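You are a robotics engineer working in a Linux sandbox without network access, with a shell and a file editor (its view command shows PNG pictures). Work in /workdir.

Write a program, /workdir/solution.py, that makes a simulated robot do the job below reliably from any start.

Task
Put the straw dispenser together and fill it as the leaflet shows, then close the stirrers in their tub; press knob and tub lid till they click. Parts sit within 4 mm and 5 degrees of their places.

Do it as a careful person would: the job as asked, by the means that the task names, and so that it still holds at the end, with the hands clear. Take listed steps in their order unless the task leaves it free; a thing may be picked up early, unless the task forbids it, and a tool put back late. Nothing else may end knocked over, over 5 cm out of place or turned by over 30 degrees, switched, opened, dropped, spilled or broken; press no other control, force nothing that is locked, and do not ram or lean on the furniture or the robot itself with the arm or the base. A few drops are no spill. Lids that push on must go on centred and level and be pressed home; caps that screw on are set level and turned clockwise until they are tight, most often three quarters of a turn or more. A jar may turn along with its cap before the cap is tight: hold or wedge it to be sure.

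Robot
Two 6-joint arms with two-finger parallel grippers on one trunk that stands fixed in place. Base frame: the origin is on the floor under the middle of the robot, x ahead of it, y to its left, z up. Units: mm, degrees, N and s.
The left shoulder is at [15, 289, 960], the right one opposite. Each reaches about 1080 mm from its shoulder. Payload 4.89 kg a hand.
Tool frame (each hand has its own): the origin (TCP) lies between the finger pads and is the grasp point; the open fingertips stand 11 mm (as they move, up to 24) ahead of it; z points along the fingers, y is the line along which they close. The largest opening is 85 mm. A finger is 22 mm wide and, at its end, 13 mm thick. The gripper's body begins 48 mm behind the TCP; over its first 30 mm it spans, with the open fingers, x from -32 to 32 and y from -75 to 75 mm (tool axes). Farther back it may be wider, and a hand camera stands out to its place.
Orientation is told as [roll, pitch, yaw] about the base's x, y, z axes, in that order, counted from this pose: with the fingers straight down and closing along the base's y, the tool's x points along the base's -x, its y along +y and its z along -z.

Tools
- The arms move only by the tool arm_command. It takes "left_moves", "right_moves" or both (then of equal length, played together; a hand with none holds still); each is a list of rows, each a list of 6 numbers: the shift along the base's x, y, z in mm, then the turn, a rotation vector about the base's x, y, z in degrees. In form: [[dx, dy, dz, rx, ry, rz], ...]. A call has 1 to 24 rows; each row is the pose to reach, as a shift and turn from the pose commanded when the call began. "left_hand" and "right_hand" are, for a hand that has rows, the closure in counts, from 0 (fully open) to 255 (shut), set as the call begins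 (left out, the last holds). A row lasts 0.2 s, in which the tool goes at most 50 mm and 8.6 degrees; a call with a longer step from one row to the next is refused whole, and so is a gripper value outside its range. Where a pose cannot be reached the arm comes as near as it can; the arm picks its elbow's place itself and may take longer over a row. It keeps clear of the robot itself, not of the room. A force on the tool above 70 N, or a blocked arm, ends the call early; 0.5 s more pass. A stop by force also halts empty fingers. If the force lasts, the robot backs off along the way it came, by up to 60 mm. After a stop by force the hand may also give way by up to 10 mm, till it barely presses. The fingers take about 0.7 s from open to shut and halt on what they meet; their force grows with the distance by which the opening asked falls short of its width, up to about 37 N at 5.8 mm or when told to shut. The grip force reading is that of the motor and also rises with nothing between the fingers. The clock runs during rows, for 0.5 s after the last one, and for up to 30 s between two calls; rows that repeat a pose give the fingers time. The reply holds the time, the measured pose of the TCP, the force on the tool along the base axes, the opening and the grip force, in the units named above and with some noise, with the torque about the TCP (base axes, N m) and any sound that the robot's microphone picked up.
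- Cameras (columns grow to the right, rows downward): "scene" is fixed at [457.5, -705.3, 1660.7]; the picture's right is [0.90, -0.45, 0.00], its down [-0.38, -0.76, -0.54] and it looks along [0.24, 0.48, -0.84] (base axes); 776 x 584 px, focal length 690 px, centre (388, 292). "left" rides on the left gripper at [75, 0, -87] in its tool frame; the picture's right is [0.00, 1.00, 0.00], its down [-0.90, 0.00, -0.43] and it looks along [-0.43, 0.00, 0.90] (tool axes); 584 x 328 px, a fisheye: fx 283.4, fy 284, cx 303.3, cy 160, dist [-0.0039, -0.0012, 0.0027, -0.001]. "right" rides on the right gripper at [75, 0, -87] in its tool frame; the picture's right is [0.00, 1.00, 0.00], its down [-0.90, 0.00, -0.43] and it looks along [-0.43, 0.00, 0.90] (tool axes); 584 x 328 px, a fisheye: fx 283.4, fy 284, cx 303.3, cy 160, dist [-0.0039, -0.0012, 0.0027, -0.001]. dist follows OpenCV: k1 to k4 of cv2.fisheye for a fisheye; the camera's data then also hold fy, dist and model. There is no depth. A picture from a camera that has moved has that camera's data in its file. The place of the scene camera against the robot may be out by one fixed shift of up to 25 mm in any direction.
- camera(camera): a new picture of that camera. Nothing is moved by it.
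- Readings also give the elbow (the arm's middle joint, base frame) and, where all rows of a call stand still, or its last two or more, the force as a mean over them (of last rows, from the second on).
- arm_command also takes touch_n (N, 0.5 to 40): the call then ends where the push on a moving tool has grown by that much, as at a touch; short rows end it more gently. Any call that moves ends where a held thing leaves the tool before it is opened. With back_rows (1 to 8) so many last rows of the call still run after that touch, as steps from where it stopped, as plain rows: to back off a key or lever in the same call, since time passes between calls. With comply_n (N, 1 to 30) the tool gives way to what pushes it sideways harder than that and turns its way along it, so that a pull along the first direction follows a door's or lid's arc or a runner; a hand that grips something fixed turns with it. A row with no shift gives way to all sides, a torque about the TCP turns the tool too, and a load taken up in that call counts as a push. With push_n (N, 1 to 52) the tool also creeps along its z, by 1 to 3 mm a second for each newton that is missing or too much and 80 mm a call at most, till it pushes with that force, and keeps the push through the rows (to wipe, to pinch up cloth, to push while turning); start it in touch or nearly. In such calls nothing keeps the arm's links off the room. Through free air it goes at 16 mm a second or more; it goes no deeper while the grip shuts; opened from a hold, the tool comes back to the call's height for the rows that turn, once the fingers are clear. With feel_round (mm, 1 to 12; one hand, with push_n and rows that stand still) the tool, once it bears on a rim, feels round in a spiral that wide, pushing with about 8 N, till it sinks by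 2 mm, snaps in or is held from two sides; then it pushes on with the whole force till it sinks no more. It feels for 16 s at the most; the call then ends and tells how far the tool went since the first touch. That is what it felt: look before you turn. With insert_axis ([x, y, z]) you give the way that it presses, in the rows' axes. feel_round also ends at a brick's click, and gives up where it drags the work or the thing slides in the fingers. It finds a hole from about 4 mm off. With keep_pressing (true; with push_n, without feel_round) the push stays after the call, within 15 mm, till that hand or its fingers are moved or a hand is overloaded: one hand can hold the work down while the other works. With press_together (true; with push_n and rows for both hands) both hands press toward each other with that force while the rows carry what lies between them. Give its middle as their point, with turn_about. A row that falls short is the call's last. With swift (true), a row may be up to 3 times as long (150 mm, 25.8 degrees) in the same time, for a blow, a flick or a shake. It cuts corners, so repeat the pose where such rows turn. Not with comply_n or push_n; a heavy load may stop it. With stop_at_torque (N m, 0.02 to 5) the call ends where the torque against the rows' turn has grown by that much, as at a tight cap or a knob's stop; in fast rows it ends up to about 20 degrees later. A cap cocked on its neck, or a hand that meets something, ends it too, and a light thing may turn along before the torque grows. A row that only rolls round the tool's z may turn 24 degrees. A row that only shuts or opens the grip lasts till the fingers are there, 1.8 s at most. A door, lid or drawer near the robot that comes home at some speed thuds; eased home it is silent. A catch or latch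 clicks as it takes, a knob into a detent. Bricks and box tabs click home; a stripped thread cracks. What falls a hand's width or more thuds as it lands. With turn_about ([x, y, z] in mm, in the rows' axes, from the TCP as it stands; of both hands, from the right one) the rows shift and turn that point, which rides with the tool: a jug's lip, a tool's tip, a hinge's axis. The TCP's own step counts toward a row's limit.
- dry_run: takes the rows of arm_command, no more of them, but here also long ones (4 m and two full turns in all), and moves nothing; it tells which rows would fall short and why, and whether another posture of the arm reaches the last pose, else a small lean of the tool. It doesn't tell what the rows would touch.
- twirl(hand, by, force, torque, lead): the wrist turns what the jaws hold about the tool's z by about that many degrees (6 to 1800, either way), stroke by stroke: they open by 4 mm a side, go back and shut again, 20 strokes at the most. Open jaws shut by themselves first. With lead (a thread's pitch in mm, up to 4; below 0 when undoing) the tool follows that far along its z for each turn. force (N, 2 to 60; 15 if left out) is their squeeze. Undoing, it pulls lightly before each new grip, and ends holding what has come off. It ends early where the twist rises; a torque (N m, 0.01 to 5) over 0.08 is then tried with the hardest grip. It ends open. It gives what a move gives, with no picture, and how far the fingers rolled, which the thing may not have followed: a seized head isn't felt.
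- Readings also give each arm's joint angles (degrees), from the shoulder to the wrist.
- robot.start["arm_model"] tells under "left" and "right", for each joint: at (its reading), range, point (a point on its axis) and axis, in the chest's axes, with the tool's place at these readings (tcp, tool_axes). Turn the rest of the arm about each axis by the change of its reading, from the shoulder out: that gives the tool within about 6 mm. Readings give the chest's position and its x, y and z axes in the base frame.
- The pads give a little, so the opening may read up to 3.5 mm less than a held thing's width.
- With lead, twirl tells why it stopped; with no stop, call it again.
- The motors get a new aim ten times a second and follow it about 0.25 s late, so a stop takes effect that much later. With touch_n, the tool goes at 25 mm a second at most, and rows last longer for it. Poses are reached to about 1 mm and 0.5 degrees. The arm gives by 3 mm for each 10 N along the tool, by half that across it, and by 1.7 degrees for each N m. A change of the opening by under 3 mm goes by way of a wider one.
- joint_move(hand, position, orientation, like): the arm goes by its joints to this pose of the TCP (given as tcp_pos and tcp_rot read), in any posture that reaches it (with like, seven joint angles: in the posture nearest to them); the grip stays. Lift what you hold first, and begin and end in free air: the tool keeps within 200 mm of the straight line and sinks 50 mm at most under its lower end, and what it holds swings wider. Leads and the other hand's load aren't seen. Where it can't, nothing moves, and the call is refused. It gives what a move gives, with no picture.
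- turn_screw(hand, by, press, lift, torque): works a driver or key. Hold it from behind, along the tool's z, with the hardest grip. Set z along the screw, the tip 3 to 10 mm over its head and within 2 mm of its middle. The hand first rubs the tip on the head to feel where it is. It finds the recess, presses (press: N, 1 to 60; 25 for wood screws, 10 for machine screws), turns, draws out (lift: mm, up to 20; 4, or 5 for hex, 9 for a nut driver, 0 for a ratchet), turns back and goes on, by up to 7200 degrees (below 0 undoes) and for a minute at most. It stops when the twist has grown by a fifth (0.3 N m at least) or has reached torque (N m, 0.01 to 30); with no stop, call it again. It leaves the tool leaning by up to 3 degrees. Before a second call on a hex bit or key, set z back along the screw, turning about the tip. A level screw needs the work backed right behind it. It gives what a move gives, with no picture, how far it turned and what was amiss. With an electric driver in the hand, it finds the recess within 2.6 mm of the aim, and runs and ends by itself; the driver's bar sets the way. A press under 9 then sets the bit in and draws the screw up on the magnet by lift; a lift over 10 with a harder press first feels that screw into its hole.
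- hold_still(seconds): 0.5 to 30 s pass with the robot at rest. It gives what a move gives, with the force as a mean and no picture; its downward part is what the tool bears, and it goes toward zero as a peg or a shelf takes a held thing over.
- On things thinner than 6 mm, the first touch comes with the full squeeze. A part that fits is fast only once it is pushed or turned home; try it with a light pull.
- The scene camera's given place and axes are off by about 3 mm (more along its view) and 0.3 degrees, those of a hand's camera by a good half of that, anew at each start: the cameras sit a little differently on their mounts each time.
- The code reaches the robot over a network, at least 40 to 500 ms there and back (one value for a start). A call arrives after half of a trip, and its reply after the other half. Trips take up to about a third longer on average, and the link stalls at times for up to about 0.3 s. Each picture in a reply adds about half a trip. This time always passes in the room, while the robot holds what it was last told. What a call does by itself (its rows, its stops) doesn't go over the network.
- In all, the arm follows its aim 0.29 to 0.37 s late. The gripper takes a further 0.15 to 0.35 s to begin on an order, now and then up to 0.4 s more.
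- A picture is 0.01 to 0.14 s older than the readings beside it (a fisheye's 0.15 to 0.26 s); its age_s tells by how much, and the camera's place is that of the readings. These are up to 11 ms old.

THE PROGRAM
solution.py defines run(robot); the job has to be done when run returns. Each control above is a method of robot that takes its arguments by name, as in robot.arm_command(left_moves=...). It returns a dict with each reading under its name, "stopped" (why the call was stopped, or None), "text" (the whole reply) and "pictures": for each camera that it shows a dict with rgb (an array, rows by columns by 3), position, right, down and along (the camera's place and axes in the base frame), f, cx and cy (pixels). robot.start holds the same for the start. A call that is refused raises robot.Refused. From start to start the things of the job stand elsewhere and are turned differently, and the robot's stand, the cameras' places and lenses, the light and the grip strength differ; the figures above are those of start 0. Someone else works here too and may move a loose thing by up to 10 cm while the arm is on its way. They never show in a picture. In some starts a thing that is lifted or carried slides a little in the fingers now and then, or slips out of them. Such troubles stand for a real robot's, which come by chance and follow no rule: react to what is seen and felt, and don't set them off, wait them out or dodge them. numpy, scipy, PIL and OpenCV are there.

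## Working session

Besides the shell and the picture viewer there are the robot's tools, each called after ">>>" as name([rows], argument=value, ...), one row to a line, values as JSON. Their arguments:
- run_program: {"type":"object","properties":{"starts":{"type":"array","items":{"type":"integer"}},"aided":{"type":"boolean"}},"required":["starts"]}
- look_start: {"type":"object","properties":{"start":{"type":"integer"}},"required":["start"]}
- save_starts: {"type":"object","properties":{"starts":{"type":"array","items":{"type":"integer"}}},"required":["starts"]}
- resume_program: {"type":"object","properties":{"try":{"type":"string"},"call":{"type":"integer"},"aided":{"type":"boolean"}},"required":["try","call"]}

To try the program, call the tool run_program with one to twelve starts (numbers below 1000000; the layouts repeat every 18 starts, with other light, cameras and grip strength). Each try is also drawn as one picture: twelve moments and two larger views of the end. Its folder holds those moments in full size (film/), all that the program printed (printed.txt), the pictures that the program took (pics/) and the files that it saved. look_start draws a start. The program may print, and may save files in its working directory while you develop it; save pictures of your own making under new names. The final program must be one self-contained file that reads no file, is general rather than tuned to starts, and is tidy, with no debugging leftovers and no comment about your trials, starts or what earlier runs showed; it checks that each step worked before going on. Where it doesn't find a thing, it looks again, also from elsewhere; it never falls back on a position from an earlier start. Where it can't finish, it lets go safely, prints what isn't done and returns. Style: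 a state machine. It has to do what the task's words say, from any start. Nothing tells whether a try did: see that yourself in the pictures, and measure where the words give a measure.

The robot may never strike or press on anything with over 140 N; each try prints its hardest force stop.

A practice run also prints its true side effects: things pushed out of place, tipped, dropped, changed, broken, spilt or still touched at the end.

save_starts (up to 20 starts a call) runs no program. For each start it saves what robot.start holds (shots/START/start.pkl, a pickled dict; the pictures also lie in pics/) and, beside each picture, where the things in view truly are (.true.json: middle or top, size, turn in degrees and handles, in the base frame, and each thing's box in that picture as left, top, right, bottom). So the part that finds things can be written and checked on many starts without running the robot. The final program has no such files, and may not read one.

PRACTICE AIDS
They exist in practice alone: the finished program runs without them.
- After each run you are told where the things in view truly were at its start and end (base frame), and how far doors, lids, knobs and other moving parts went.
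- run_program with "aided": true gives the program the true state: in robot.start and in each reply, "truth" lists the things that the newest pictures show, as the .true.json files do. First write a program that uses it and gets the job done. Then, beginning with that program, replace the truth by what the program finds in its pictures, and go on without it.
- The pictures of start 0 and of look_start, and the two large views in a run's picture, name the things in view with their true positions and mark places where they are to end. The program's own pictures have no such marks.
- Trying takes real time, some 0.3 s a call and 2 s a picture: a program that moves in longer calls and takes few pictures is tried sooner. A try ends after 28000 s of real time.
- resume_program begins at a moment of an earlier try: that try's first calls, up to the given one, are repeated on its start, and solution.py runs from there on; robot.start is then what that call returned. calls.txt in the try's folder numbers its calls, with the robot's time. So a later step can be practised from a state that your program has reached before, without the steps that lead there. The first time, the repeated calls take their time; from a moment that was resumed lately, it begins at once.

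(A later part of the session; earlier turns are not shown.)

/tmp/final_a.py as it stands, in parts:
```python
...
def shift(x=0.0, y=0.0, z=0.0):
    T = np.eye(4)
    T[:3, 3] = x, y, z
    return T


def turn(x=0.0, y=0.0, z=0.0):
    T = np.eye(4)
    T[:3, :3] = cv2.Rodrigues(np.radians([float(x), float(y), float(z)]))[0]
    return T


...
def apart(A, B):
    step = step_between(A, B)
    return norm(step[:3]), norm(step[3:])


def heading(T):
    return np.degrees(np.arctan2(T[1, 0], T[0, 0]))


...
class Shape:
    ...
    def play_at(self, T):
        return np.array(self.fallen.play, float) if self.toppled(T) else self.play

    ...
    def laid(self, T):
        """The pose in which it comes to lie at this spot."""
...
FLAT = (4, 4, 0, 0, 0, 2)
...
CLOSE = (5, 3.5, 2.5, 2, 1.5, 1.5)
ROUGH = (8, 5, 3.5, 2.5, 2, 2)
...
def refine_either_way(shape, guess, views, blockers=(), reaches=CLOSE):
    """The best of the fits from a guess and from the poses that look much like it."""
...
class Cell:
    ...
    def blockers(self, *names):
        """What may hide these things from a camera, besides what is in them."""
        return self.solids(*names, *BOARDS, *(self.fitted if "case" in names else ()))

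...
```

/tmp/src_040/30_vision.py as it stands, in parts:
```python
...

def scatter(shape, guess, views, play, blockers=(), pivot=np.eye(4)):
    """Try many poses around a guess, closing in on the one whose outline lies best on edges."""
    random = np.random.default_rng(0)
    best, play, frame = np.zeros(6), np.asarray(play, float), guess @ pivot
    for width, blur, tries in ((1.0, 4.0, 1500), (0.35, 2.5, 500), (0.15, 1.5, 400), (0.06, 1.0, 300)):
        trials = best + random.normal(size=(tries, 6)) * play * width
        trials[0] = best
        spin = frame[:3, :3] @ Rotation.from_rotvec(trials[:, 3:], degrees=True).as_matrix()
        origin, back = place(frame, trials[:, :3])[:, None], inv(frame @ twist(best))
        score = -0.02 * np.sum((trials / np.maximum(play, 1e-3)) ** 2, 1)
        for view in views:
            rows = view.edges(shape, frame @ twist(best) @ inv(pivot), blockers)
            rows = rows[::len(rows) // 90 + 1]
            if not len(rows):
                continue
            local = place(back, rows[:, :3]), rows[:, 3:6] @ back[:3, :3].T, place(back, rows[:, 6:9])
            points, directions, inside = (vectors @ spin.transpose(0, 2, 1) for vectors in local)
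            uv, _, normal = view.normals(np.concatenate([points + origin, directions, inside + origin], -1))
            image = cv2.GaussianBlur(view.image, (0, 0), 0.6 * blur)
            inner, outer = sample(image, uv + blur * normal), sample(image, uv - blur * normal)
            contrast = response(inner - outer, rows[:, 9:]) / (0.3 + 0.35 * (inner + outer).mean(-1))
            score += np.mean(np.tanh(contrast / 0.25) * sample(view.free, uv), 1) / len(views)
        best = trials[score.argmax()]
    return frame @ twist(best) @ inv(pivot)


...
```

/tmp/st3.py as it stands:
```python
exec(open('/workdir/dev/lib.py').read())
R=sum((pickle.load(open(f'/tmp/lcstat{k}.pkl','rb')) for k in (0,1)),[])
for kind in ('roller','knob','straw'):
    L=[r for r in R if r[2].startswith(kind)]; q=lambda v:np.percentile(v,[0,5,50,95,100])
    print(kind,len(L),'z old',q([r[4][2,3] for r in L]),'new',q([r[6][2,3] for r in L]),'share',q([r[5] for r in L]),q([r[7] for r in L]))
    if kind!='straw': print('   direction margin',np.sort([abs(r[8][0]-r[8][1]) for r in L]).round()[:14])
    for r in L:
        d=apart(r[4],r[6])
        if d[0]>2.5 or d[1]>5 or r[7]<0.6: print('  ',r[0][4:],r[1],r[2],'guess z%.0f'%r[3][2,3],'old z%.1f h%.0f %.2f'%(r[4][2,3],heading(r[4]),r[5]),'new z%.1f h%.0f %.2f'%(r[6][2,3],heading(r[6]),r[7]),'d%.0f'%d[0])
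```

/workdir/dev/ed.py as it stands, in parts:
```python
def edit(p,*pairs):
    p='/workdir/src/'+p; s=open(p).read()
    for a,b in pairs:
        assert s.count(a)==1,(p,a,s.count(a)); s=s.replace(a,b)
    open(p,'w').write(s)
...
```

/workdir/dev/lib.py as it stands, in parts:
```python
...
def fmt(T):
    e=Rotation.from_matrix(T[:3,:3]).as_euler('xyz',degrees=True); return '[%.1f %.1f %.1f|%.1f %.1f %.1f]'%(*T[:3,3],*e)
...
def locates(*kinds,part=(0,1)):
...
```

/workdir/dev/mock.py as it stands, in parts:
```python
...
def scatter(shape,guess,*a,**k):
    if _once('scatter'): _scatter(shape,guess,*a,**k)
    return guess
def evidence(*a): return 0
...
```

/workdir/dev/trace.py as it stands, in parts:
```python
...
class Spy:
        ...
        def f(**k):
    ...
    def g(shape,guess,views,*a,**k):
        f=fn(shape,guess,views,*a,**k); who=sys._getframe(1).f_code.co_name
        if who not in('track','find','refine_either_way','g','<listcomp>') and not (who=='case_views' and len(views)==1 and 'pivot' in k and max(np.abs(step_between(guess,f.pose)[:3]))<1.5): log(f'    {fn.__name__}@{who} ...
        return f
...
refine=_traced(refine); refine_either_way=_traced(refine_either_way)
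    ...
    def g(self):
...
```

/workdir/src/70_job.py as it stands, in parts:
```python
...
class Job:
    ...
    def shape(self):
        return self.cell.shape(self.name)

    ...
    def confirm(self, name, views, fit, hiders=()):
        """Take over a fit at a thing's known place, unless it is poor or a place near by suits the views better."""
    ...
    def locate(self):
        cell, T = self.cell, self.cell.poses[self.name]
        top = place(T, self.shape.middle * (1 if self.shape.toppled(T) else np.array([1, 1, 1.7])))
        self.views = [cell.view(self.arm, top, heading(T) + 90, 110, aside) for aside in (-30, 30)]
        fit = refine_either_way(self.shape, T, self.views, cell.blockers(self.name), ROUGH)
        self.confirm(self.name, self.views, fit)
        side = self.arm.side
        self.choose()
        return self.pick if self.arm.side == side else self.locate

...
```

View /workdir/v/a.png

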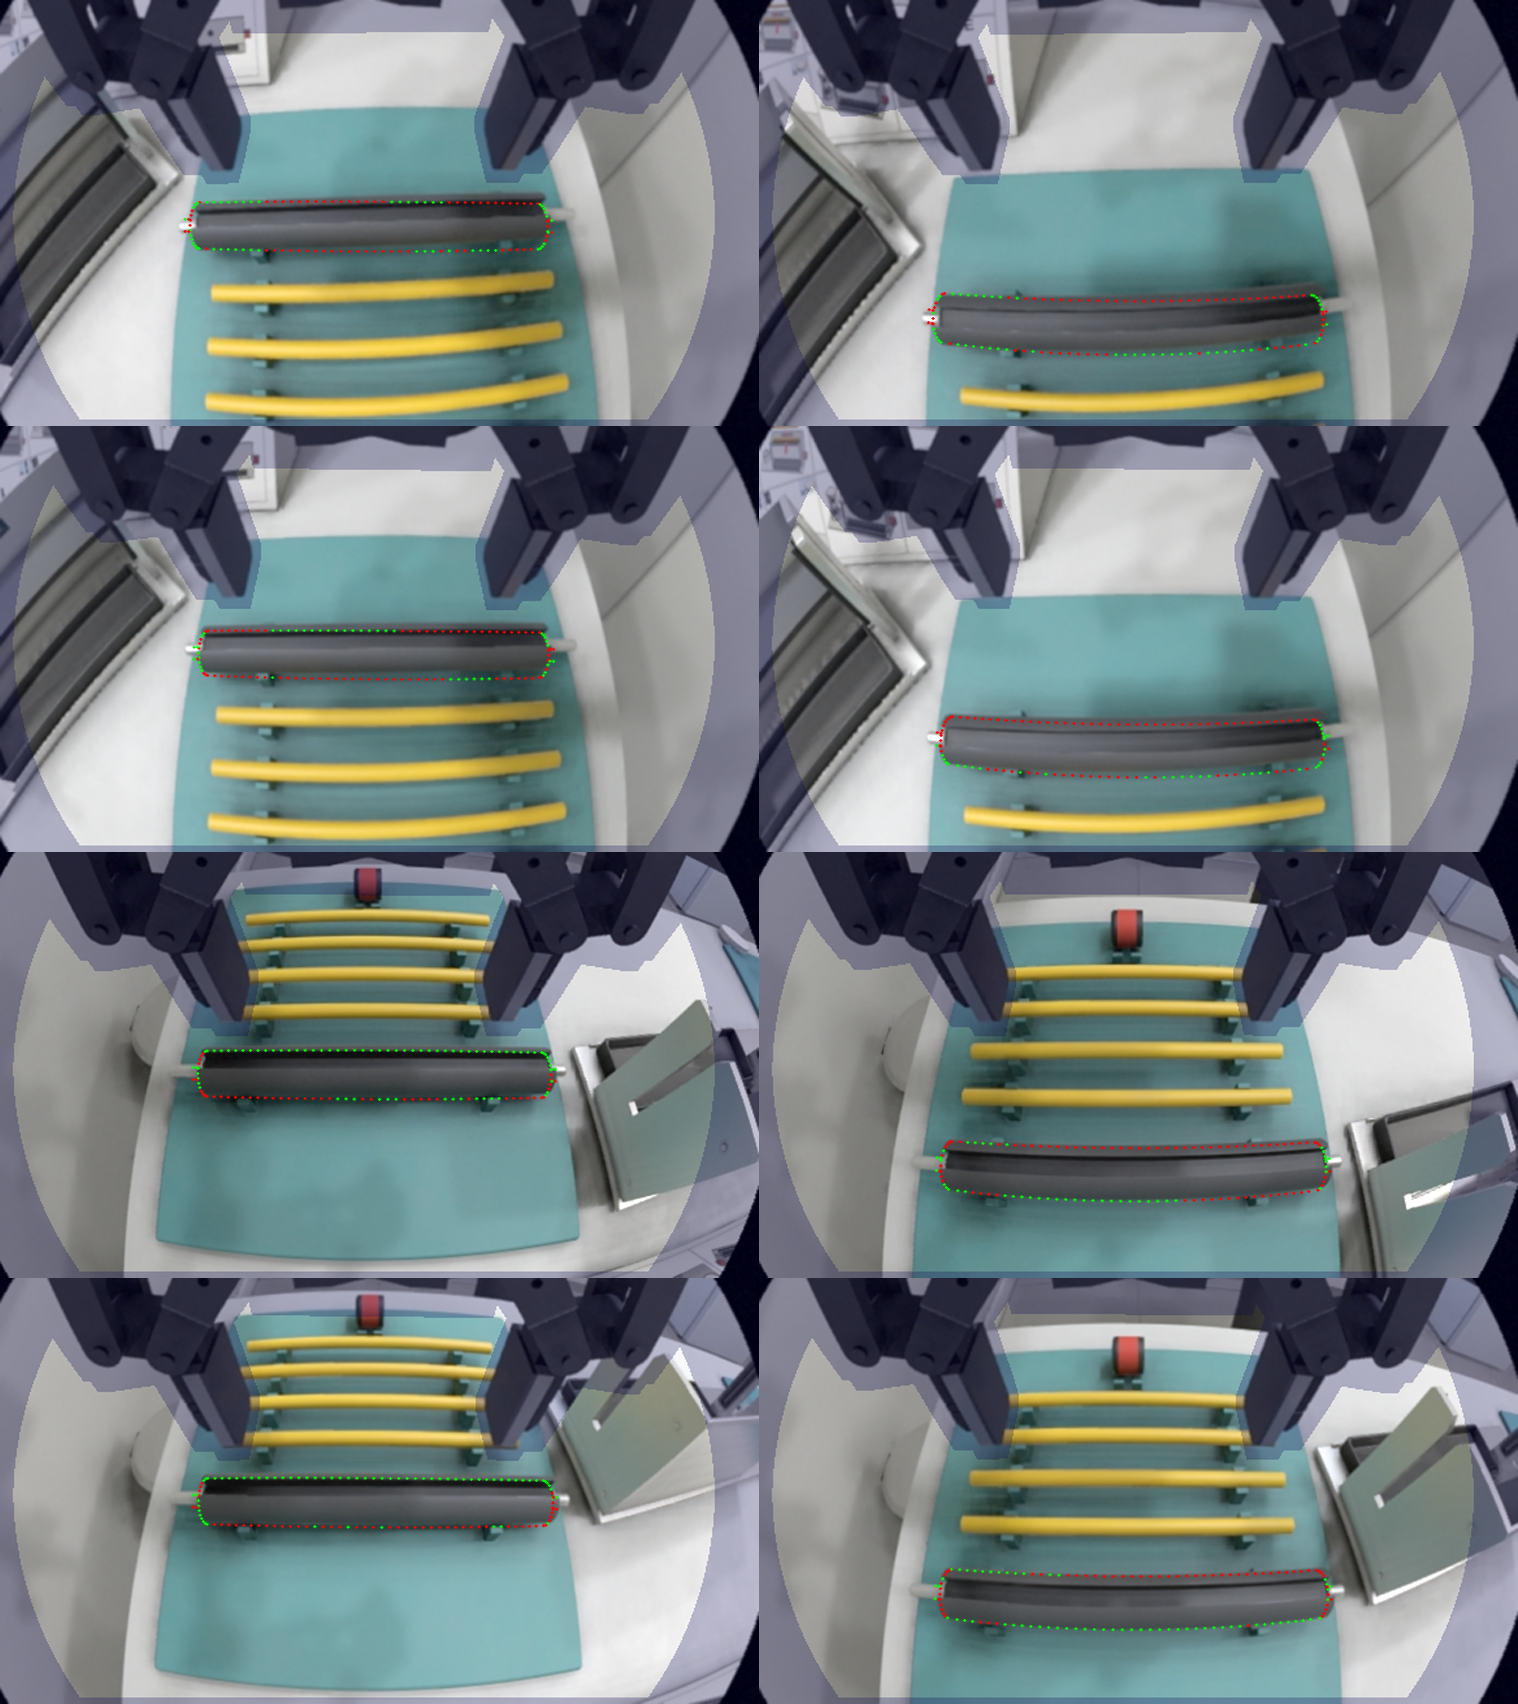

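```bash
cd /workdir; export OMP_NUM_THREADS=1; cat > dev/q.py <<'E'
exec(open('/workdir/dev/lib.py').read())
def new(shape, guess, views, blockers=(), reaches=CLOSE):
    play = shape.play_at(guess)
    first = refine(shape, shape.laid(guess), views, play, blockers, reaches)
    c=[first]+[refine(shape, first.pose @ shift(0,y,z), views, play, blockers, reaches[-4:]) for y,z in ((-2,4),(2,4),(0,6))]
    fits=[max(c,key=lambda f:f.merit)]
    fits += [refine(shape, shape.laid(fits[0].pose @ T), views, play, blockers, reaches[-3:]) for T in shape.lookalikes]
    ev=[fit.merit + 100 * evidence(shape, fit.pose, views, blockers) for fit in fits]
    return fits[int(np.argmax(ev))],ev,[round(f.share,2) for f in c]
k=int(sys.argv[1]); out=[]
for a,cell,V in locates('roller',part=(k,2)):
    n=a['name']; sh=cell.shape(n); T=cell.poses[n]; bl=cell.blockers(n)
    o=refine_either_way(sh,T,V,bl,ROUGH); f,ev,c=new(sh,T,V,bl,ROUGH)
    out.append((a['run'],a['n'],n,T,o.pose,o.share,f.pose,f.share,ev))
    if c[0]<0.85: print(a['run'],c,fmt(f.pose),np.round(ev))
pickle.dump(out,open(f'/tmp/lcstat{k}.pkl','wb'))
E
sed -i "s/('roller','knob','straw')/('roller',)/" /tmp/st3.py; (python dev/q.py 0 & python dev/q.py 1; wait); python /tmp/st3.py
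```

```text
037_start108 [np.float64(0.49), np.float64(0.4), np.float64(0.44), np.float64(0.42)] [814.4 -474.6 764.0|-0.0 0.8 -87.9] [24. 39.]
039_start144 [np.float64(0.44), np.float64(0.85), np.float64(0.45), np.float64(0.45)] [817.1 -474.3 766.3|-0.0 -0.0 -85.8] [111. 656.]
039_start148 [np.float64(0.76), np.float64(0.9), np.float64(0.84), np.float64(0.9)] [680.5 -451.8 767.5|-0.0 0.4 -91.1] [714. 124.]
039_start155 [np.float64(0.62), np.float64(0.91), np.float64(0.54), np.float64(0.91)] [659.1 -394.6 766.6|-0.0 0.2 -88.1] [790. 126.]
042_start1001 [np.float64(0.61), np.float64(0.9), np.float64(0.9), np.float64(0.9)] [659.2 -394.7 766.7|0.0 0.1 -88.1] [702. 126.]
042_start1011 [np.float64(0.63), np.float64(0.79), np.float64(0.6), np.float64(0.78)] [825.3 -389.4 767.4|-0.0 0.4 -90.1] [686. 135.]
038_start121 [np.float64(0.82), np.float64(0.92), np.float64(0.9), np.float64(0.91)] [676.8 -388.7 766.7|-0.0 0.0 -90.0] [619. 131.]
038_start126 [np.float64(0.57), np.float64(0.79), np.float64(0.45), np.float64(0.82)] [817.2 -474.4 766.8|0.0 0.1 -85.7] [105. 717.]
039_start147 [np.float64(0.21), np.float64(0.19), np.float64(0.17), np.float64(0.18)] [756.7 -119.6 781.5|0.0 -1.3 100.2] [-33.  18.]
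039_start147 [np.float64(0.07), np.float64(0.15), np.float64(0.32), np.float64(0.15)] [538.3 -24.3 773.7|-0.0 0.6 90.0] [-18. -18.]
040_start177 [np.float64(0.57), np.float64(0.88), np.float64(0.58), np.float64(0.88)] [675.4 -389.8 766.6|0.0 0.4 -90.0] [840. 153.]
roller 57 z old [759.61 761.96 766.84 768.14 781.82] new [764.   766.42 766.97 768.49 781.47] share [0.07 0.52 0.91 0.92 0.93] [0.19 0.74 0.91 0.93 0.93]
   direction margin [  0.  15.  50. 373. 416. 419. 433. 436. 470. 475. 480. 488. 509. 519.]
   start108 82 roller guess z766 old z763.9 h-88 0.54 new z764.0 h-88 0.54 d1
   start144 83 roller guess z762 old z761.7 h93 0.44 new z766.3 h-86 0.86 d6
   start148 66 roller guess z763 old z764.2 h-91 0.76 new z767.5 h-91 0.90 d3
   start155 88 roller guess z764 old z759.6 h-88 0.62 new z766.6 h-88 0.91 d7
   start1001 61 roller guess z761 old z762.9 h-88 0.61 new z766.7 h-88 0.90 d4
   start1011 83 roller guess z762 old z761.8 h90 0.62 new z767.4 h-90 0.79 d6
   start121 67 roller guess z762 old z764.3 h-90 0.82 new z766.7 h-90 0.92 d3
   start126 84 roller guess z767 old z763.4 h-85 0.74 new z766.8 h-86 0.88 d3
   start147 164 roller guess z782 old z781.8 h100 0.22 new z781.5 h100 0.19 d1
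   start147 196 roller guess z771 old z771.4 h-90 0.07 new z773.7 h90 0.32 d4
   start177 63 roller guess z762 old z762.0 h-90 0.57 new z766.6 h-90 0.88 d5
```

```bash
cd /workdir; export OMP_NUM_THREADS=1; cat > dev/q.py <<'E'
exec(open('/workdir/dev/lib.py').read())
import time
def pin(shape, guess, views, blockers):
    fits = [refine_either_way(shape, guess, views, blockers, ROUGH)]
    for level in shape.levels:
        flat = shift(*guess[:2, 3], level) @ turn(z=heading(guess))
        fits.append(refine_either_way(shape, scatter(shape, flat, views, FLAT, blockers), views, blockers, ROUGH[2:]))
    return max(fits, key=lambda f:f.merit),fits
k=int(sys.argv[1]); out=[]
for a,cell,V in locates('roller',part=(k,2)):
    n=a['name']; sh=cell.shape(n); T=cell.poses[n]; bl=cell.blockers(n); t=time.time()
    f,c=pin(sh,T,V,bl); o=c[0]; t=time.time()-t
    ev=[100*evidence(sh,f.pose@U,V,bl) for U in (np.eye(4),turn(z=180))]
    out.append((a['run'],a['n'],n,T,o.pose,o.share,f.pose,f.share,ev))
    if c[0].share<0.85 or c[1].share<0.85: print(a['run'],np.array([q.share for q in c]),fmt(f.pose),np.round(ev),'%.1fs'%t)
pickle.dump(out,open(f'/tmp/lcstat{k}.pkl','wb'))
E
(python dev/q.py 0 & python dev/q.py 1; wait); python /tmp/st3.py
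```

```text
038_start121 [0.82 0.91 0.63] [676.8 -388.7 766.7|-0.0 0.1 -90.0] [493.   4.] 1.0s
038_start126 [0.74 0.88 0.73] [817.3 -474.5 766.7|0.0 0.1 -85.7] [597.   0.] 1.1s
039_start147 [0.22 0.18 0.17] [756.9 -120.5 781.8|0.0 -1.3 100.1] [80.  5.] 0.9s
039_start147 [0.07 0.36 0.3 ] [540.3 -22.4 766.6|-0.0 3.2 89.3] [0. 0.] 1.0s
040_start177 [0.57 0.62 0.69] [674.7 -389.0 759.7|0.0 -0.3 -90.0] [426. 182.] 1.0s
037_start108 [0.54 0.88 0.72] [817.3 -475.2 766.4|-0.0 0.0 -85.8] [587.   0.] 0.9s
039_start144 [0.44 0.87 0.7 ] [817.1 -474.3 766.3|0.0 0.0 -85.8] [543.   0.] 1.3s
039_start148 [0.76 0.9  0.48] [680.5 -451.6 767.3|0.0 0.1 -91.2] [586.   0.] 1.2s
039_start155 [0.62 0.59 0.66] [658.3 -394.9 758.9|-0.0 0.6 -88.4] [379. 316.] 1.0s
040_start162 [0.84 0.84 0.62] [816.3 -473.9 767.0|0.0 0.2 -85.6] [468.   0.] 1.0s
042_start1001 [0.61 0.91 0.6 ] [659.1 -394.6 766.7|0.0 0.0 -88.1] [574.   0.] 1.5s
042_start1011 [0.62 0.56 0.66] [824.5 -389.0 760.5|-0.0 0.1 -90.2] [334. 251.] 1.2s
roller 57 z old [759.61 761.96 766.84 768.14 781.82] new [758.93 765.11 766.84 767.35 781.82] share [0.07 0.52 0.91 0.92 0.93] [0.22 0.66 0.91 0.93 0.93]
   direction margin [  0.  63.  75.  84. 244. 357. 418. 433. 437. 439. 468. 477. 484. 489.]
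   start108 82 roller guess z766 old z763.9 h-88 0.54 new z766.4 h-86 0.88 d4
   start144 83 roller guess z762 old z761.7 h93 0.44 new z766.3 h-86 0.87 d6
   start148 66 roller guess z763 old z764.2 h-91 0.76 new z767.3 h-91 0.90 d3
   start1001 61 roller guess z761 old z762.9 h-88 0.61 new z766.7 h-88 0.91 d4
   start1011 83 roller guess z762 old z761.8 h90 0.62 new z760.5 h-90 0.66 d2
   start121 67 roller guess z762 old z764.3 h-90 0.82 new z766.7 h-90 0.91 d3
   start126 84 roller guess z767 old z763.4 h-85 0.74 new z766.7 h-86 0.88 d3
   start147 164 roller guess z782 old z781.8 h100 0.22 new z781.8 h100 0.22 d0
   start147 196 roller guess z771 old z771.4 h-90 0.07 new z766.6 h89 0.36 d7
   start177 63 roller guess z762 old z762.0 h-90 0.57 new z759.7 h-90 0.69 d3
```

```bash
cd /workdir; export OMP_NUM_THREADS=1; cat > dev/q.py <<'E'
exec(open('/workdir/dev/lib.py').read())
import time
def pin(shape, guess, views, blockers):
    first = refine_either_way(shape, guess, views, blockers, ROUGH)
    fits=[first]
    for level, y, yaw in itertools.product(shape.levels, (-3, 0, 3), (-1.5, 0, 1.5)):
        start = shift(*first.pose[:2, 3], level) @ turn(z=heading(first.pose) + yaw) @ shift(y=y)
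        fits.append(refine(shape, start, views, shape.play, blockers, ROUGH[2:]))
    best=max(fits, key=lambda f:f.merit)
    return refine_either_way(shape, best.pose, views, blockers, ROUGH[3:]),fits
k=int(sys.argv[1]); out=[]
for a,cell,V in locates('roller',part=(k,2)):
    n=a['name']; sh=cell.shape(n); T=cell.poses[n]; bl=cell.blockers(n); t=time.time()
    f,c=pin(sh,T,V,bl); o=c[0]; t=time.time()-t
    ev=[100*evidence(sh,f.pose@U,V,bl) for U in (np.eye(4),turn(z=180))]
    out.append((a['run'],a['n'],n,T,o.pose,o.share,f.pose,f.share,ev))
    if c[0].share<0.85 or f.share<0.85: print(a['run'],np.array([q.share for q in c[:10]]),fmt(f.pose),np.round(ev),'%.1fs'%t)
pickle.dump(out,open(f'/tmp/lcstat{k}.pkl','wb'))
E
(python dev/q.py 0 & python dev/q.py 1; wait); python /tmp/st3.py
```

```text
037_start108 [0.54 0.41 0.31 0.42 0.38 0.52 0.45 0.32 0.72 0.89] [817.3 -475.2 766.4|-0.0 -0.0 -85.9] [586.   0.] 1.1s
039_start144 [0.44 0.35 0.83 0.86 0.41 0.44 0.28 0.36 0.36 0.4 ] [817.1 -474.4 766.3|-0.0 0.0 -85.8] [543.   0.] 1.2s
039_start148 [0.76 0.49 0.48 0.45 0.9  0.9  0.89 0.34 0.27 0.41] [680.5 -451.7 767.3|-0.0 0.2 -91.1] [585.   0.] 1.9s
039_start155 [0.62 0.35 0.17 0.34 0.9  0.91 0.9  0.5  0.49 0.55] [659.2 -394.5 766.6|0.0 0.1 -88.1] [657.   0.] 1.5s
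040_start162 [0.84 0.47 0.47 0.44 0.85 0.84 0.84 0.31 0.84 0.4 ] [816.3 -473.9 767.1|-0.0 0.1 -85.7] [467.   0.] 1.2s
042_start1001 [0.61 0.47 0.9  0.43 0.91 0.91 0.9  0.32 0.17 0.38] [659.1 -394.6 766.7|-0.0 0.0 -88.1] [573.   0.] 1.2s
042_start1011 [0.62 0.55 0.47 0.5  0.66 0.78 0.74 0.45 0.5  0.45] [825.3 -389.2 767.6|0.0 0.3 -90.1] [590.  40.] 1.2s
038_start121 [0.82 0.47 0.92 0.5  0.91 0.91 0.91 0.37 0.21 0.39] [676.8 -388.8 766.7|0.0 0.1 -90.0] [494.   4.] 1.4s
038_start126 [0.74 0.52 0.39 0.48 0.88 0.87 0.84 0.34 0.25 0.39] [817.3 -474.5 766.7|-0.0 0.1 -85.7] [598.   0.] 1.8s
039_start147 [0.22 0.17 0.19 0.15 0.18 0.14 0.16 0.17 0.13 0.15] [756.9 -120.5 781.9|0.0 -1.4 100.1] [80.  4.] 1.7s
039_start147 [0.07 0.07 0.09 0.11 0.14 0.17 0.16 0.15 0.07 0.13] [537.5 -23.2 759.6|-0.0 1.2 89.6] [30. 11.] 1.8s
040_start177 [0.57 0.52 0.9  0.64 0.53 0.89 0.88 0.6  0.52 0.5 ] [675.4 -389.8 766.6|0.0 0.4 -90.0] [722.  33.] 1.3s
roller 57 z old [759.61 761.96 766.84 768.14 781.82] new [759.61 766.37 766.88 767.43 781.86] share [0.07 0.52 0.91 0.92 0.93] [0.2  0.83 0.91 0.92 0.93]
   direction margin [ 19.  76. 355. 415. 419. 435. 441. 467. 475. 485. 490. 513. 539. 543.]
   start108 82 roller guess z766 old z763.9 h-88 0.54 new z766.4 h-86 0.89 d4
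   start144 83 roller guess z762 old z761.7 h93 0.44 new z766.3 h-86 0.87 d6
   start148 66 roller guess z763 old z764.2 h-91 0.76 new z767.3 h-91 0.90 d3
   start155 88 roller guess z764 old z759.6 h-88 0.62 new z766.6 h-88 0.91 d7
   start1001 61 roller guess z761 old z762.9 h-88 0.61 new z766.7 h-88 0.91 d4
   start1011 83 roller guess z762 old z761.8 h90 0.62 new z767.6 h-90 0.78 d6
   start121 67 roller guess z762 old z764.3 h-90 0.82 new z766.7 h-90 0.91 d3
   start126 84 roller guess z767 old z763.4 h-85 0.74 new z766.7 h-86 0.89 d3
   start147 164 roller guess z782 old z781.8 h100 0.22 new z781.9 h100 0.20 d0
   start147 196 roller guess z771 old z771.4 h-90 0.07 new z759.6 h90 0.21 d12
   start177 63 roller guess z762 old z762.0 h-90 0.57 new z766.6 h-90 0.88 d5
```

```bash
cd /workdir; export OMP_NUM_THREADS=1; cat dev/ed.py; python - <<'E'
exec(open('/workdir/dev/ed.py').read())
edit('30_vision.py',('''def scatter(shape, guess''','''def pin_down(shape, guess, views, blockers):
    """A fit in close views. The edge of a groove can pass for the outline, and the telltale then misses its mark:
    a shape that has one is tried from beside and at each of its levels as well."""
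    fit = refine_either_way(shape, guess, views, blockers, ROUGH)
    if not shape.telltale:
        return fit
    starts = [shift(*fit.pose[:2, 3], level) @ turn(z=heading(fit.pose) + yaw) @ shift(y=y)
              for level, y, yaw in itertools.product(shape.levels, (-3, 0, 3), (-1.5, 0, 1.5))]
    fits = [fit] + [refine(shape, T, views, shape.play, blockers, ROUGH[2:]) for T in starts]
    return refine_either_way(shape, max(fits, key=lambda fit: fit.merit).pose, views, blockers, ROUGH[3:])


def scatter(shape, guess'''))
edit('70_job.py',('''        fit = refine_either_way(self.shape, T, self.views, cell.blockers(self.name), ROUGH)
        self.confirm(self.name, self.views, fit)
''','''        self.confirm(self.name, self.views, pin_down(self.shape, T, self.views, cell.blockers(self.name)))
'''))
E
cat > dev/q.py <<'E'
exec(open('/workdir/dev/lib.py').read())
k=int(sys.argv[1]); D=[]
for a,cell,V in locates('roller',part=(k,2)):
    n=a['name']; sh=cell.shape(n); T=cell.poses[n]; bl=cell.blockers(n)
    f=pin_down(sh,T,V,bl); g=refine(sh,f.pose,V,sh.play,bl); d=apart(f.pose,g.pose)
    if d[0]>0.7 or f.share<0.8: print(a['run'],fmt(f.pose),round(f.share,2),fmt(g.pose),round(g.share,2))
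E
(python dev/q.py 0 & python dev/q.py 1; wait); grep -n "refine_either_way\|pin_down" dev/trace.py dev/mock.py
```

```text
def edit(p,*pairs):
    p='/workdir/src/'+p; s=open(p).read()
    for a,b in pairs:
        assert s.count(a)==1,(p,a,s.count(a)); s=s.replace(a,b)
    open(p,'w').write(s)
def between(p,a,b,new):
    p='/workdir/src/'+p; s=open(p).read(); i=s.index(a); j=s.index(b,i) if b else len(s); open(p,'w').write(s[:i]+new+s[j:])
039_start147 [756.9 -120.5 781.9|0.0 -1.4 100.1] 0.2 [757.0 -120.8 782.1|0.0 -1.5 100.1] 0.18
039_start147 [537.5 -23.2 759.6|-0.0 1.2 89.6] 0.21 [537.4 -25.3 764.0|-0.0 0.7 88.8] 0.11
042_start1011 [825.3 -389.2 767.6|0.0 0.3 -90.1] 0.78 [825.3 -389.2 767.6|0.0 0.4 -90.1] 0.73
dev/trace.py:45:        if who not in('track','find','refine_either_way','g','<listcomp>') and not (who=='case_views' and len(views)==1 and 'pivot' in k and max(np.abs(step_between(guess,f.pose)[:3]))<1.5): log(f'    {fn.__name__}@{who} {_SH.get(id(shape.outline))} x{len(views)} d{fmt(inv(guess)@f.pose)} share {f.share:.2f} merit {f.merit:.0f}')
dev/trace.py:48:refine=_traced(refine); refine_either_way=_traced(refine_either_way)
```

```bash
cd /workdir; cat dev/trace.py; cat dev/sum.sh dev/tr.sh dev/mockall.sh dev/build.sh
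```

```text
# ---- development tracing (not part of the final program)
import pickle, os, sys, time, traceback, warnings
warnings.filterwarnings("ignore","Gimbal")
np.set_printoptions(precision=1, suppress=True, linewidth=200)
LOG=open('trace.txt','w',buffering=1)
def log(*a): print(*a,file=LOG)
def fmt(T):
    e=Rotation.from_matrix(T[:3,:3]).as_euler('xyz',degrees=True); return '[%.1f %.1f %.1f|%.1f %.1f %.1f]'%(*T[:3,3],*e)
KNOWN=('tcp_pos','tcp_rot','ft_force','wrist_torque','opening:','finger_force','joint angles','elbow','chest','joints allow','mean','truth')
TRUE={'case':'case','trough':'trough','roller':'grooved','knob':'knob','window':'window','straw':'jumbo','cover':'cover','tub':'stirrer tub','bundle':'bundle','lid':'tub lid'}
class Spy:
    def __init__(s,robot): s.robot=robot; s.start=robot.start; s.n=0; s.Refused=robot.Refused; s.job=None; s.shots={}; s.last={}
    def __getattr__(s,name):
        def f(**k):
            s.n+=1; r=getattr(s.robot,name)(**k); j=s.job; cell=j.cell
            if name=='camera':
                a=cell.arms[k['camera']]; p=dict(r['pictures'][k['camera']]); png=cv2.imencode('.png',p.pop('rgb'))[1]
                s.shots[s.n]=dict(pic=p,png=png,side=a.side,tool=a.tool,opening=a.opening,truth=r.get('truth'),mount=a.lens.mount.copy(),white=a.lens.white,poses=dict(cell.poses),fitted=dict(cell.fitted),grasp=a.grasp,load=a.load,name=j.name,state=s.state)
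                o=''; a=j.arm
                for t in r.get('truth') or []:
                    c=np.array(t['centre'])
                    if TRUE.get(j.name.split()[0],'#') in t['name'] and 'board' not in t['name']:
                        if a.load and norm(c-a.tool[:3,3])<120: o+=f" T-inhand {place(inv(a.held),c)} yaw {t['yaw']-heading(a.held):.0f} tilt {t['tilt']}"
                        elif s.state=='check' and 'case' in cell.poses and norm(c-cell.poses['case'][:3,3])<260: o+=f" T-case {place(inv(cell.poses['case']),c)} yaw {t['yaw']-heading(cell.poses['case']):.0f} tilt {t['tilt']}"
                        elif j.name in cell.poses and norm(c-cell.poses[j.name][:3,3])<150 and 'jumbo' not in t['name']: o+=f" T-lying {place(inv(cell.poses[j.name]),c)} yaw {t['yaw']-heading(cell.poses[j.name]):.0f} tilt {t['tilt']}"
                    if 'jumbo' not in t['name']:
                        if t['name'] in s.last and norm(c-s.last[t['name']])>6 and TRUE.get(j.name.split()[0],'#') not in t['name']: o+=f" MOVED {t['name']} {c-s.last[t['name']]}"
                        s.last[t['name']]=c
                log(f"  {s.n} pic {k['camera']}",o)
            else:
                h='left' if 'left_moves' in k else 'right' if 'right_moves' in k else k.get('hand',j.arm.side)
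                ex=[l[:90] for l in r['text'].split('\n') if l and not any(w in l for w in KNOWN) and not l.startswith('t:')]
                old=cell.readings; cell.readings=r; a=cell.arms[h]; C=cell.poses.get('case',np.eye(4))
                if ex or 'touch_n' in k or s.state not in('survey','locate','choose'):
                    log(f"  {s.n} t{r['t']:.0f} {h[0]}{len(k.get(h+'_moves',[]))}{'T' if 'touch_n' in k else ''}",fmt(inv(C)@a.held) if a.load else fmt(inv(C)@a.tool@DOWN),f"F{C[:3,:3].T@np.array(r[h+'_ft_force'])} M{(C[:3,:3].T@np.array(r[h+'_wrist_torque'])*100).round().astype(int)} o{r[h+'_opening']} g{r[h+'_finger_force']}",*ex)
                cell.readings=old
            return r
        return f
_SH={id(v.outline):k for k,v in SHAPES.items()}
def _traced(fn):
    def g(shape,guess,views,*a,**k):
        f=fn(shape,guess,views,*a,**k); who=sys._getframe(1).f_code.co_name
        if who not in('track','find','refine_either_way','g','<listcomp>') and not (who=='case_views' and len(views)==1 and 'pivot' in k and max(np.abs(step_between(guess,f.pose)[:3]))<1.5): log(f'    {fn.__name__}@{who} {_SH.get(id(shape.outline))} x{len(views)} d{fmt(inv(guess)@f.pose)} share {f.share:.2f} merit {f.merit:.0f}')
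        return f
    return g
refine=_traced(refine); refine_either_way=_traced(refine_either_way)
_track=track
def track(shape,guess,*a,**k):
    f=_track(shape,guess,*a,**k)
    if sys._getframe(1).f_code.co_name!='align': log('    tracked',fmt(inv(guess)@f.pose),round(f.share,2))
    return f
_find=find
def find(shape,views,*a,**k):
    F=_find(shape,views,*a,**k)
    if sys._getframe(1).f_code.co_name!='confirm' or shape.outline is not case_outline: log(f'    find {_SH.get(id(shape.outline))}',*[f'{fmt(f.pose)}{f.share:.2f}' for f in F[:4 if shape.outline is straw_outline else 2]])
    return F
def _state(name):
    fn=getattr(Job,name)
    def g(self):
        spy=self.cell.robot; outer='run' in(sys._getframe(1).f_code.co_name,sys._getframe(2).f_code.co_name if sys._getframe(1).f_code.co_name=='_stop' else 0)
        if outer:
            spy.state=name; log(f'== {name} {self.name} n{spy.n} t{self.cell.readings["t"]:.0f} cpu{time.process_time():.0f}')
            if name in('choose','recover','carry'):
                self.cell.robot=None; pickle.dump((spy.n,name,{k:v for k,v in vars(self).items() if k not in('cell','arm','views','plan')},tuple(self.plan._replace(then=self.plan.then and tuple(self.plan.then))),self.arm.side,self.cell.poses,self.cell.fitted,{s:(a.aim,a.load,a.grasp,vars(a.lens),a.open_view and {k:v for k,v in vars(a.open_view).items() if k not in('image','lens','free')}|{'free':cv2.imencode('.png',a.open_view.free.astype(np.uint8))[1]}) for s,a in self.cell.arms.items()}),open(f'state_{spy.n}.pkl','wb')); self.cell.robot=spy
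        g0=self.arm.grasp
        try: r=fn(self)
        except Trouble as t: log('!! TROUBLE',t); raise
        if name=='align': log('    slid',fmt(inv(self.arm.grasp)@g0),'watched',self.watched,'obs',fmt(inv(self.cell.poses['case'])@self.cell.other(self.arm).tool@DOWN))
        if name=='choose' and self.plan.side: log('    plan',self.plan.side,round(self.plan.cost),fmt(self.plan.hold@DOWN),self.plan.drop,'HOME' if self.plan.home is not None else '',self.plan.then and 'THEN '+fmt(self.plan.then.pose)+fmt(self.plan.then.hold@DOWN) or '')
        return r
    g.__name__=name; setattr(Job,name,g)
for _n in 'survey arrange choose locate pick carry align insert release check recover finish give_up'.split()+[n for n in('press','centre','thread','put_back','hand_over','tick_off') if hasattr(Job,n)]: _state(_n)
def run(robot):
    spy=Spy(robot); job=Job(spy); spy.job=job; spy.state=''
    try:
        if robot.start['t']>0:
            n,name,D,pl,side,job.cell.poses,job.cell.fitted,A=pickle.load(open(open('/workdir/dev/resume.txt').read().strip(),'rb'))
            spy.n=n; vars(job).update(D); job.plan=Plan(*pl); job.plan=job.plan._replace(then=job.plan.then and Plan(*job.plan.then)); job.arm=job.cell.arms[side]
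            for s,a in job.cell.arms.items(): a.aim,a.load,a.grasp,L,W=A[s]; vars(a.lens).update(L); a.open_view=View.__new__(View); vars(a.open_view).update(W,lens=a.lens,free=cv2.imdecode(W['free'],0).astype(np.float32))
            for b in BOARDS: job.cell.poses[b]=job.cell.poses[b]@turn(z=180*(job.cell.poses[b][0,0]<0))
            if not job.homes:
                import glob; d=os.path.dirname(open('/workdir/dev/resume.txt').read().strip()); job.homes=pickle.load(open(min(glob.glob(d+'/state_*'),key=lambda f:int(f.split('_')[-1][:-4])),'rb'))[5]
            first=[getattr(job,name)]; survey=job.survey
            def start():
                del job.survey; return first[0]
            job.survey=start
        job.run()
    except Exception: log(traceback.format_exc()); raise
    finally: pickle.dump(spy.shots,open('shots.pkl','wb'))
#!/bin/bash
# sum.sh runs/NNN_*: troubles and timing
for d in "$@"; do echo "--- $d $(grep '^==' $d/trace.txt | tail -1)"; grep -E "^==|TROUBLE|MOVED|Error" $d/trace.txt | awk '/^==/{s=$2" "$3" "$4" "$5;next}{print "   "s": "substr($0,1,150)}'; done
#!/bin/bash
# tr.sh run from-regex count [width]: trace lines, without plain pictures and case fits
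awk -v a="$2" '$0~a{p=1} p{print}' /workdir/runs/$1/trace.txt | grep -vE "pic (left|right) *$|@case_views case x2|^    find" | sed -E 's/stopped in row [0-9]+ \((left|right) hand\): the force on the tool changed.*/TOUCH/; s/ cpu[0-9]+//; s/  +/ /g; s/refine(_either_way)?@//; s/ merit -?[0-9]+//; s/-0\.0/0/g; s/ watched True obs/ obs/' | uniq -f3 | head -$3 | cut -c1-${4:-130}
#!/bin/bash
cd /workdir; export OMP_NUM_THREADS=1 OPENBLAS_NUM_THREADS=1
seq 0 17 | xargs -P 2 -I{} sh -c "python3 dev/mock.py {} $* 2>&1 | uniq -c | tail -6 | cut -c1-150"
#!/bin/bash
# build.sh [extra files]: src/* plus extras -> solution.py
cd /workdir; cat src/*.py "$@" > solution.py; python3 -m py_compile solution.py && wc -l solution.py
```

```bash
cd /workdir; sed -i "s/if who not in('track','find','refine_either_way',/if who not in('track','find','pin_down','refine_either_way',/; s/^refine=_traced(refine); refine_either_way=_traced(refine_either_way)/refine=_traced(refine); refine_either_way=_traced(refine_either_way); pin_down=_traced(pin_down)/" dev/trace.py; dev/build.sh dev/trace.py
```

```text
2000 solution.py
```

>>> run_program(starts=[182,185,191,196], aided=true)

```text
start 182: the program ran to its end; ended at 932 s after 333 calls; force stops 0; side effects: none; picture: runs/043_start182/film.png
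truly, at the start (base frame, mm): dispenser case middle [808.0, -69.0, 802.0], turned 150.0 degrees; jumbo straw middle [841.0, -391.0, 767.0], turned 180.0 degrees; jumbo straw middle [810.0, -391.0, 767.0], turned 180.0 degrees; jumbo straw middle [779.0, -390.0, 767.0], turned 180.0 degrees; jumbo straw middle [748.0, -390.0, 767.0], turned 180.0 degrees; straw trough middle [1033.0, -376.0, 754.0], turned -171.0 degrees; grooved roller middle [884.0, -391.0, 766.0], turned 0.0 degrees; dispenser window middle [844.0, 262.0, 790.0], turned -87.0 degrees; dispenser cover middle [934.0, 266.0, 771.0], turned -87.0 degrees; slim stirrer tub middle [787.0, 241.0, 807.0], turned 0.0 degrees; stirrer bundle middle [734.0, 257.0, 805.0], turned -87.0 degrees; roller knob middle [702.0, -390.0, 765.0], turned 0.0 degrees; slim tub lid middle [661.0, 219.0, 752.0], turned -164.0 degrees; straw parts board middle [833.0, -391.0, 753.0], turned -90.0 degrees
truly, at the end (base frame, mm): dispenser case middle [710.0, -66.0, 802.0], turned -90.0 degrees; jumbo straw middle [700.0, -108.0, 801.0], turned 180.0 degrees; jumbo straw middle [714.0, -109.0, 795.0], turned 0.0 degrees; jumbo straw middle [724.0, -107.0, 800.0], turned 0.0 degrees; straw trough middle [680.0, -108.0, 756.0], turned -90.0 degrees; grooved roller middle [711.0, -115.0, 784.0], turned 180.0 degrees; dispenser window middle [694.0, -110.0, 822.0], turned -90.0 degrees; dispenser cover middle [726.0, -109.0, 877.0], turned -90.0 degrees; slim stirrer tub middle [725.0, 65.0, 807.0], turned 0.0 degrees; stirrer bundle middle [724.0, 64.0, 809.0], turned -115.0 degrees; roller knob middle [711.0, -242.0, 785.0], turned 0.0 degrees; slim tub lid middle [725.0, 65.0, 865.0], turned 165.0 degrees
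The dispenser is put together and filled, and the stirrer tub is closed.

start 185: the program ran to its end; ended at 832 s after 333 calls; force stops 0; side effects: none; picture: runs/043_start185/film.png
truly, at the start (base frame, mm): dispenser case middle [715.0, -124.0, 802.0], turned -164.0 degrees; jumbo straw middle [717.0, -437.0, 767.0], turned 177.0 degrees; jumbo straw middle [686.0, -435.0, 767.0], turned 177.0 degrees; jumbo straw middle [655.0, -434.0, 767.0], turned 177.0 degrees; jumbo straw middle [624.0, -432.0, 767.0], turned 177.0 degrees; straw trough middle [927.0, -408.0, 754.0], turned 170.0 degrees; grooved roller middle [759.0, -440.0, 766.0], turned -3.0 degrees; dispenser window middle [741.0, 200.0, 790.0], turned -89.0 degrees; dispenser cover middle [905.0, 235.0, 768.0], turned -90.0 degrees; slim stirrer tub middle [605.0, 322.0, 807.0], turned -53.0 degrees; stirrer bundle middle [631.0, 198.0, 805.0], turned -89.0 degrees; roller knob middle [577.0, -429.0, 765.0], turned -3.0 degrees; slim tub lid middle [557.0, 56.0, 750.0], turned -57.0 degrees; straw parts board middle [708.0, -437.0, 753.0], turned -93.0 degrees; tub parts board middle [726.0, 200.0, 755.0], turned -89.0 degrees
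truly, at the end (base frame, mm): dispenser case middle [715.0, -124.0, 802.0], turned -164.0 degrees; jumbo straw middle [670.0, -127.0, 801.0], turned 117.0 degrees; jumbo straw middle [677.0, -139.0, 795.0], turned -73.0 degrees; jumbo straw middle [682.0, -157.0, 805.0], turned 106.0 degrees; jumbo straw middle [680.0, -149.0, 800.0], turned -74.0 degrees; straw trough middle [664.0, -108.0, 756.0], turned -164.0 degrees; grooved roller middle [669.0, -139.0, 784.0], turned 107.0 degrees; dispenser window middle [668.0, -121.0, 822.0], turned -164.0 degrees; dispenser cover middle [677.0, -151.0, 877.0], turned -164.0 degrees; slim stirrer tub middle [844.0, -100.0, 807.0], turned -68.0 degrees; stirrer bundle middle [845.0, -102.0, 809.0], turned -106.0 degrees; roller knob middle [547.0, -175.0, 785.0], turned -73.0 degrees; slim tub lid middle [844.0, -100.0, 865.0], turned -70.0 degrees; straw parts board middle [708.0, -437.0, 753.0], turned -93.0 degrees; fresh cartridge middle [790.0, 668.0, 825.0], turned -90.0 degrees; scrap tray middle [785.0, 460.0, 755.0], turned -90.0 degrees
The dispenser is put together and filled, and the stirrer tub is closed.

start 191: the program ran to its end; ended at 939 s after 380 calls; force stops 0; side effects: none; picture: runs/043_start191/film.png
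truly, at the start (base frame, mm): dispenser case middle [617.0, -96.0, 802.0], turned 34.0 degrees; jumbo straw middle [617.0, -402.0, 767.0], turned -178.0 degrees; jumbo straw middle [586.0, -403.0, 767.0], turned -178.0 degrees; jumbo straw middle [555.0, -404.0, 767.0], turned -178.0 degrees; jumbo straw middle [524.0, -405.0, 767.0], turned -178.0 degrees; straw trough middle [817.0, -437.0, 754.0], turned 30.0 degrees; grooved roller middle [660.0, -401.0, 766.0], turned 2.0 degrees; dispenser window middle [621.0, 254.0, 790.0], turned -87.0 degrees; dispenser cover middle [711.0, 259.0, 771.0], turned -87.0 degrees; slim stirrer tub middle [482.0, 361.0, 807.0], turned -122.0 degrees; stirrer bundle middle [511.0, 249.0, 805.0], turned -87.0 degrees; roller knob middle [478.0, -407.0, 765.0], turned 2.0 degrees; slim tub lid middle [516.0, 161.0, 754.0], turned -87.0 degrees; straw parts board middle [609.0, -402.0, 753.0], turned -88.0 degrees; tub parts board middle [606.0, 254.0, 755.0], turned -87.0 degrees; dispenser leaflet middle [910.0, -11.0, 873.0], turned -88.0 degrees
truly, at the end (base frame, mm): dispenser case middle [518.0, -78.0, 802.0], turned -78.0 degrees; jumbo straw middle [517.0, -122.0, 801.0], turned -168.0 degrees; straw trough middle [498.0, -127.0, 756.0], turned 102.0 degrees; grooved roller middle [529.0, -125.0, 784.0], turned -168.0 degrees; dispenser window middle [511.0, -123.0, 822.0], turned -78.0 degrees; dispenser cover middle [543.0, -117.0, 877.0], turned -78.0 degrees; slim stirrer tub middle [504.0, 52.0, 807.0], turned -170.0 degrees; stirrer bundle middle [502.0, 54.0, 809.0], turned -104.0 degrees; roller knob middle [555.0, -249.0, 785.0], turned 12.0 degrees; slim tub lid middle [504.0, 52.0, 865.0], turned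 -74.0 degrees; straw parts board middle [609.0, -402.0, 753.0], turned -88.0 degrees; scrap tray middle [685.0, 510.0, 755.0], turned -90.0 degrees; tub parts board middle [606.0, 254.0, 755.0], turned -87.0 degrees
trough, carry: the right arm was stopped: stopped in row 9 (right hand): the held thing left the tool; the commanded pose is now the measured one
The dispenser is put together and filled, and the stirrer tub is closed.

start 196: the program ran to its end; ended at 834 s after 353 calls; force stops 0; side effects: none; picture: runs/043_start196/film.png
truly, at the start (base frame, mm): dispenser case middle [768.0, -48.0, 802.0], turned -178.0 degrees; jumbo straw middle [784.0, -345.0, 767.0], turned -180.0 degrees; jumbo straw middle [753.0, -345.0, 767.0], turned -180.0 degrees; jumbo straw middle [722.0, -345.0, 767.0], turned -180.0 degrees; jumbo straw middle [691.0, -345.0, 767.0], turned -180.0 degrees; straw trough middle [968.0, -301.0, 755.0], turned -15.0 degrees; grooved roller middle [826.0, -345.0, 766.0], turned 0.0 degrees; dispenser window middle [774.0, 287.0, 790.0], turned -90.0 degrees; dispenser cover middle [935.0, 335.0, 770.0], turned 48.0 degrees; slim stirrer tub middle [658.0, 414.0, 807.0], turned -80.0 degrees; stirrer bundle middle [664.0, 286.0, 805.0], turned -90.0 degrees; roller knob middle [644.0, -345.0, 765.0], turned 0.0 degrees; slim tub lid middle [707.0, 199.0, 754.0], turned 130.0 degrees; straw parts board middle [775.0, -345.0, 753.0], turned -90.0 degrees; tub parts board middle [759.0, 287.0, 755.0], turned -90.0 degrees
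truly, at the end (base frame, mm): dispenser case middle [649.0, -31.0, 802.0], turned -90.0 degrees; jumbo straw middle [639.0, -75.0, 802.0], turned 180.0 degrees; jumbo straw middle [652.0, -73.0, 795.0], turned 180.0 degrees; straw trough middle [619.0, -74.0, 756.0], turned -90.0 degrees; grooved roller middle [649.0, -79.0, 784.0], turned 180.0 degrees; dispenser window middle [632.0, -74.0, 822.0], turned -90.0 degrees; dispenser cover middle [665.0, -73.0, 877.0], turned 90.0 degrees; slim stirrer tub middle [663.0, 100.0, 807.0], turned -111.0 degrees; stirrer bundle middle [660.0, 98.0, 809.0], turned -118.0 degrees; roller knob middle [649.0, -206.0, 785.0], turned 0.0 degrees; slim tub lid middle [663.0, 100.0, 865.0], turned 129.0 degrees
The dispenser is put together and filled, and the stirrer tub is closed.
```

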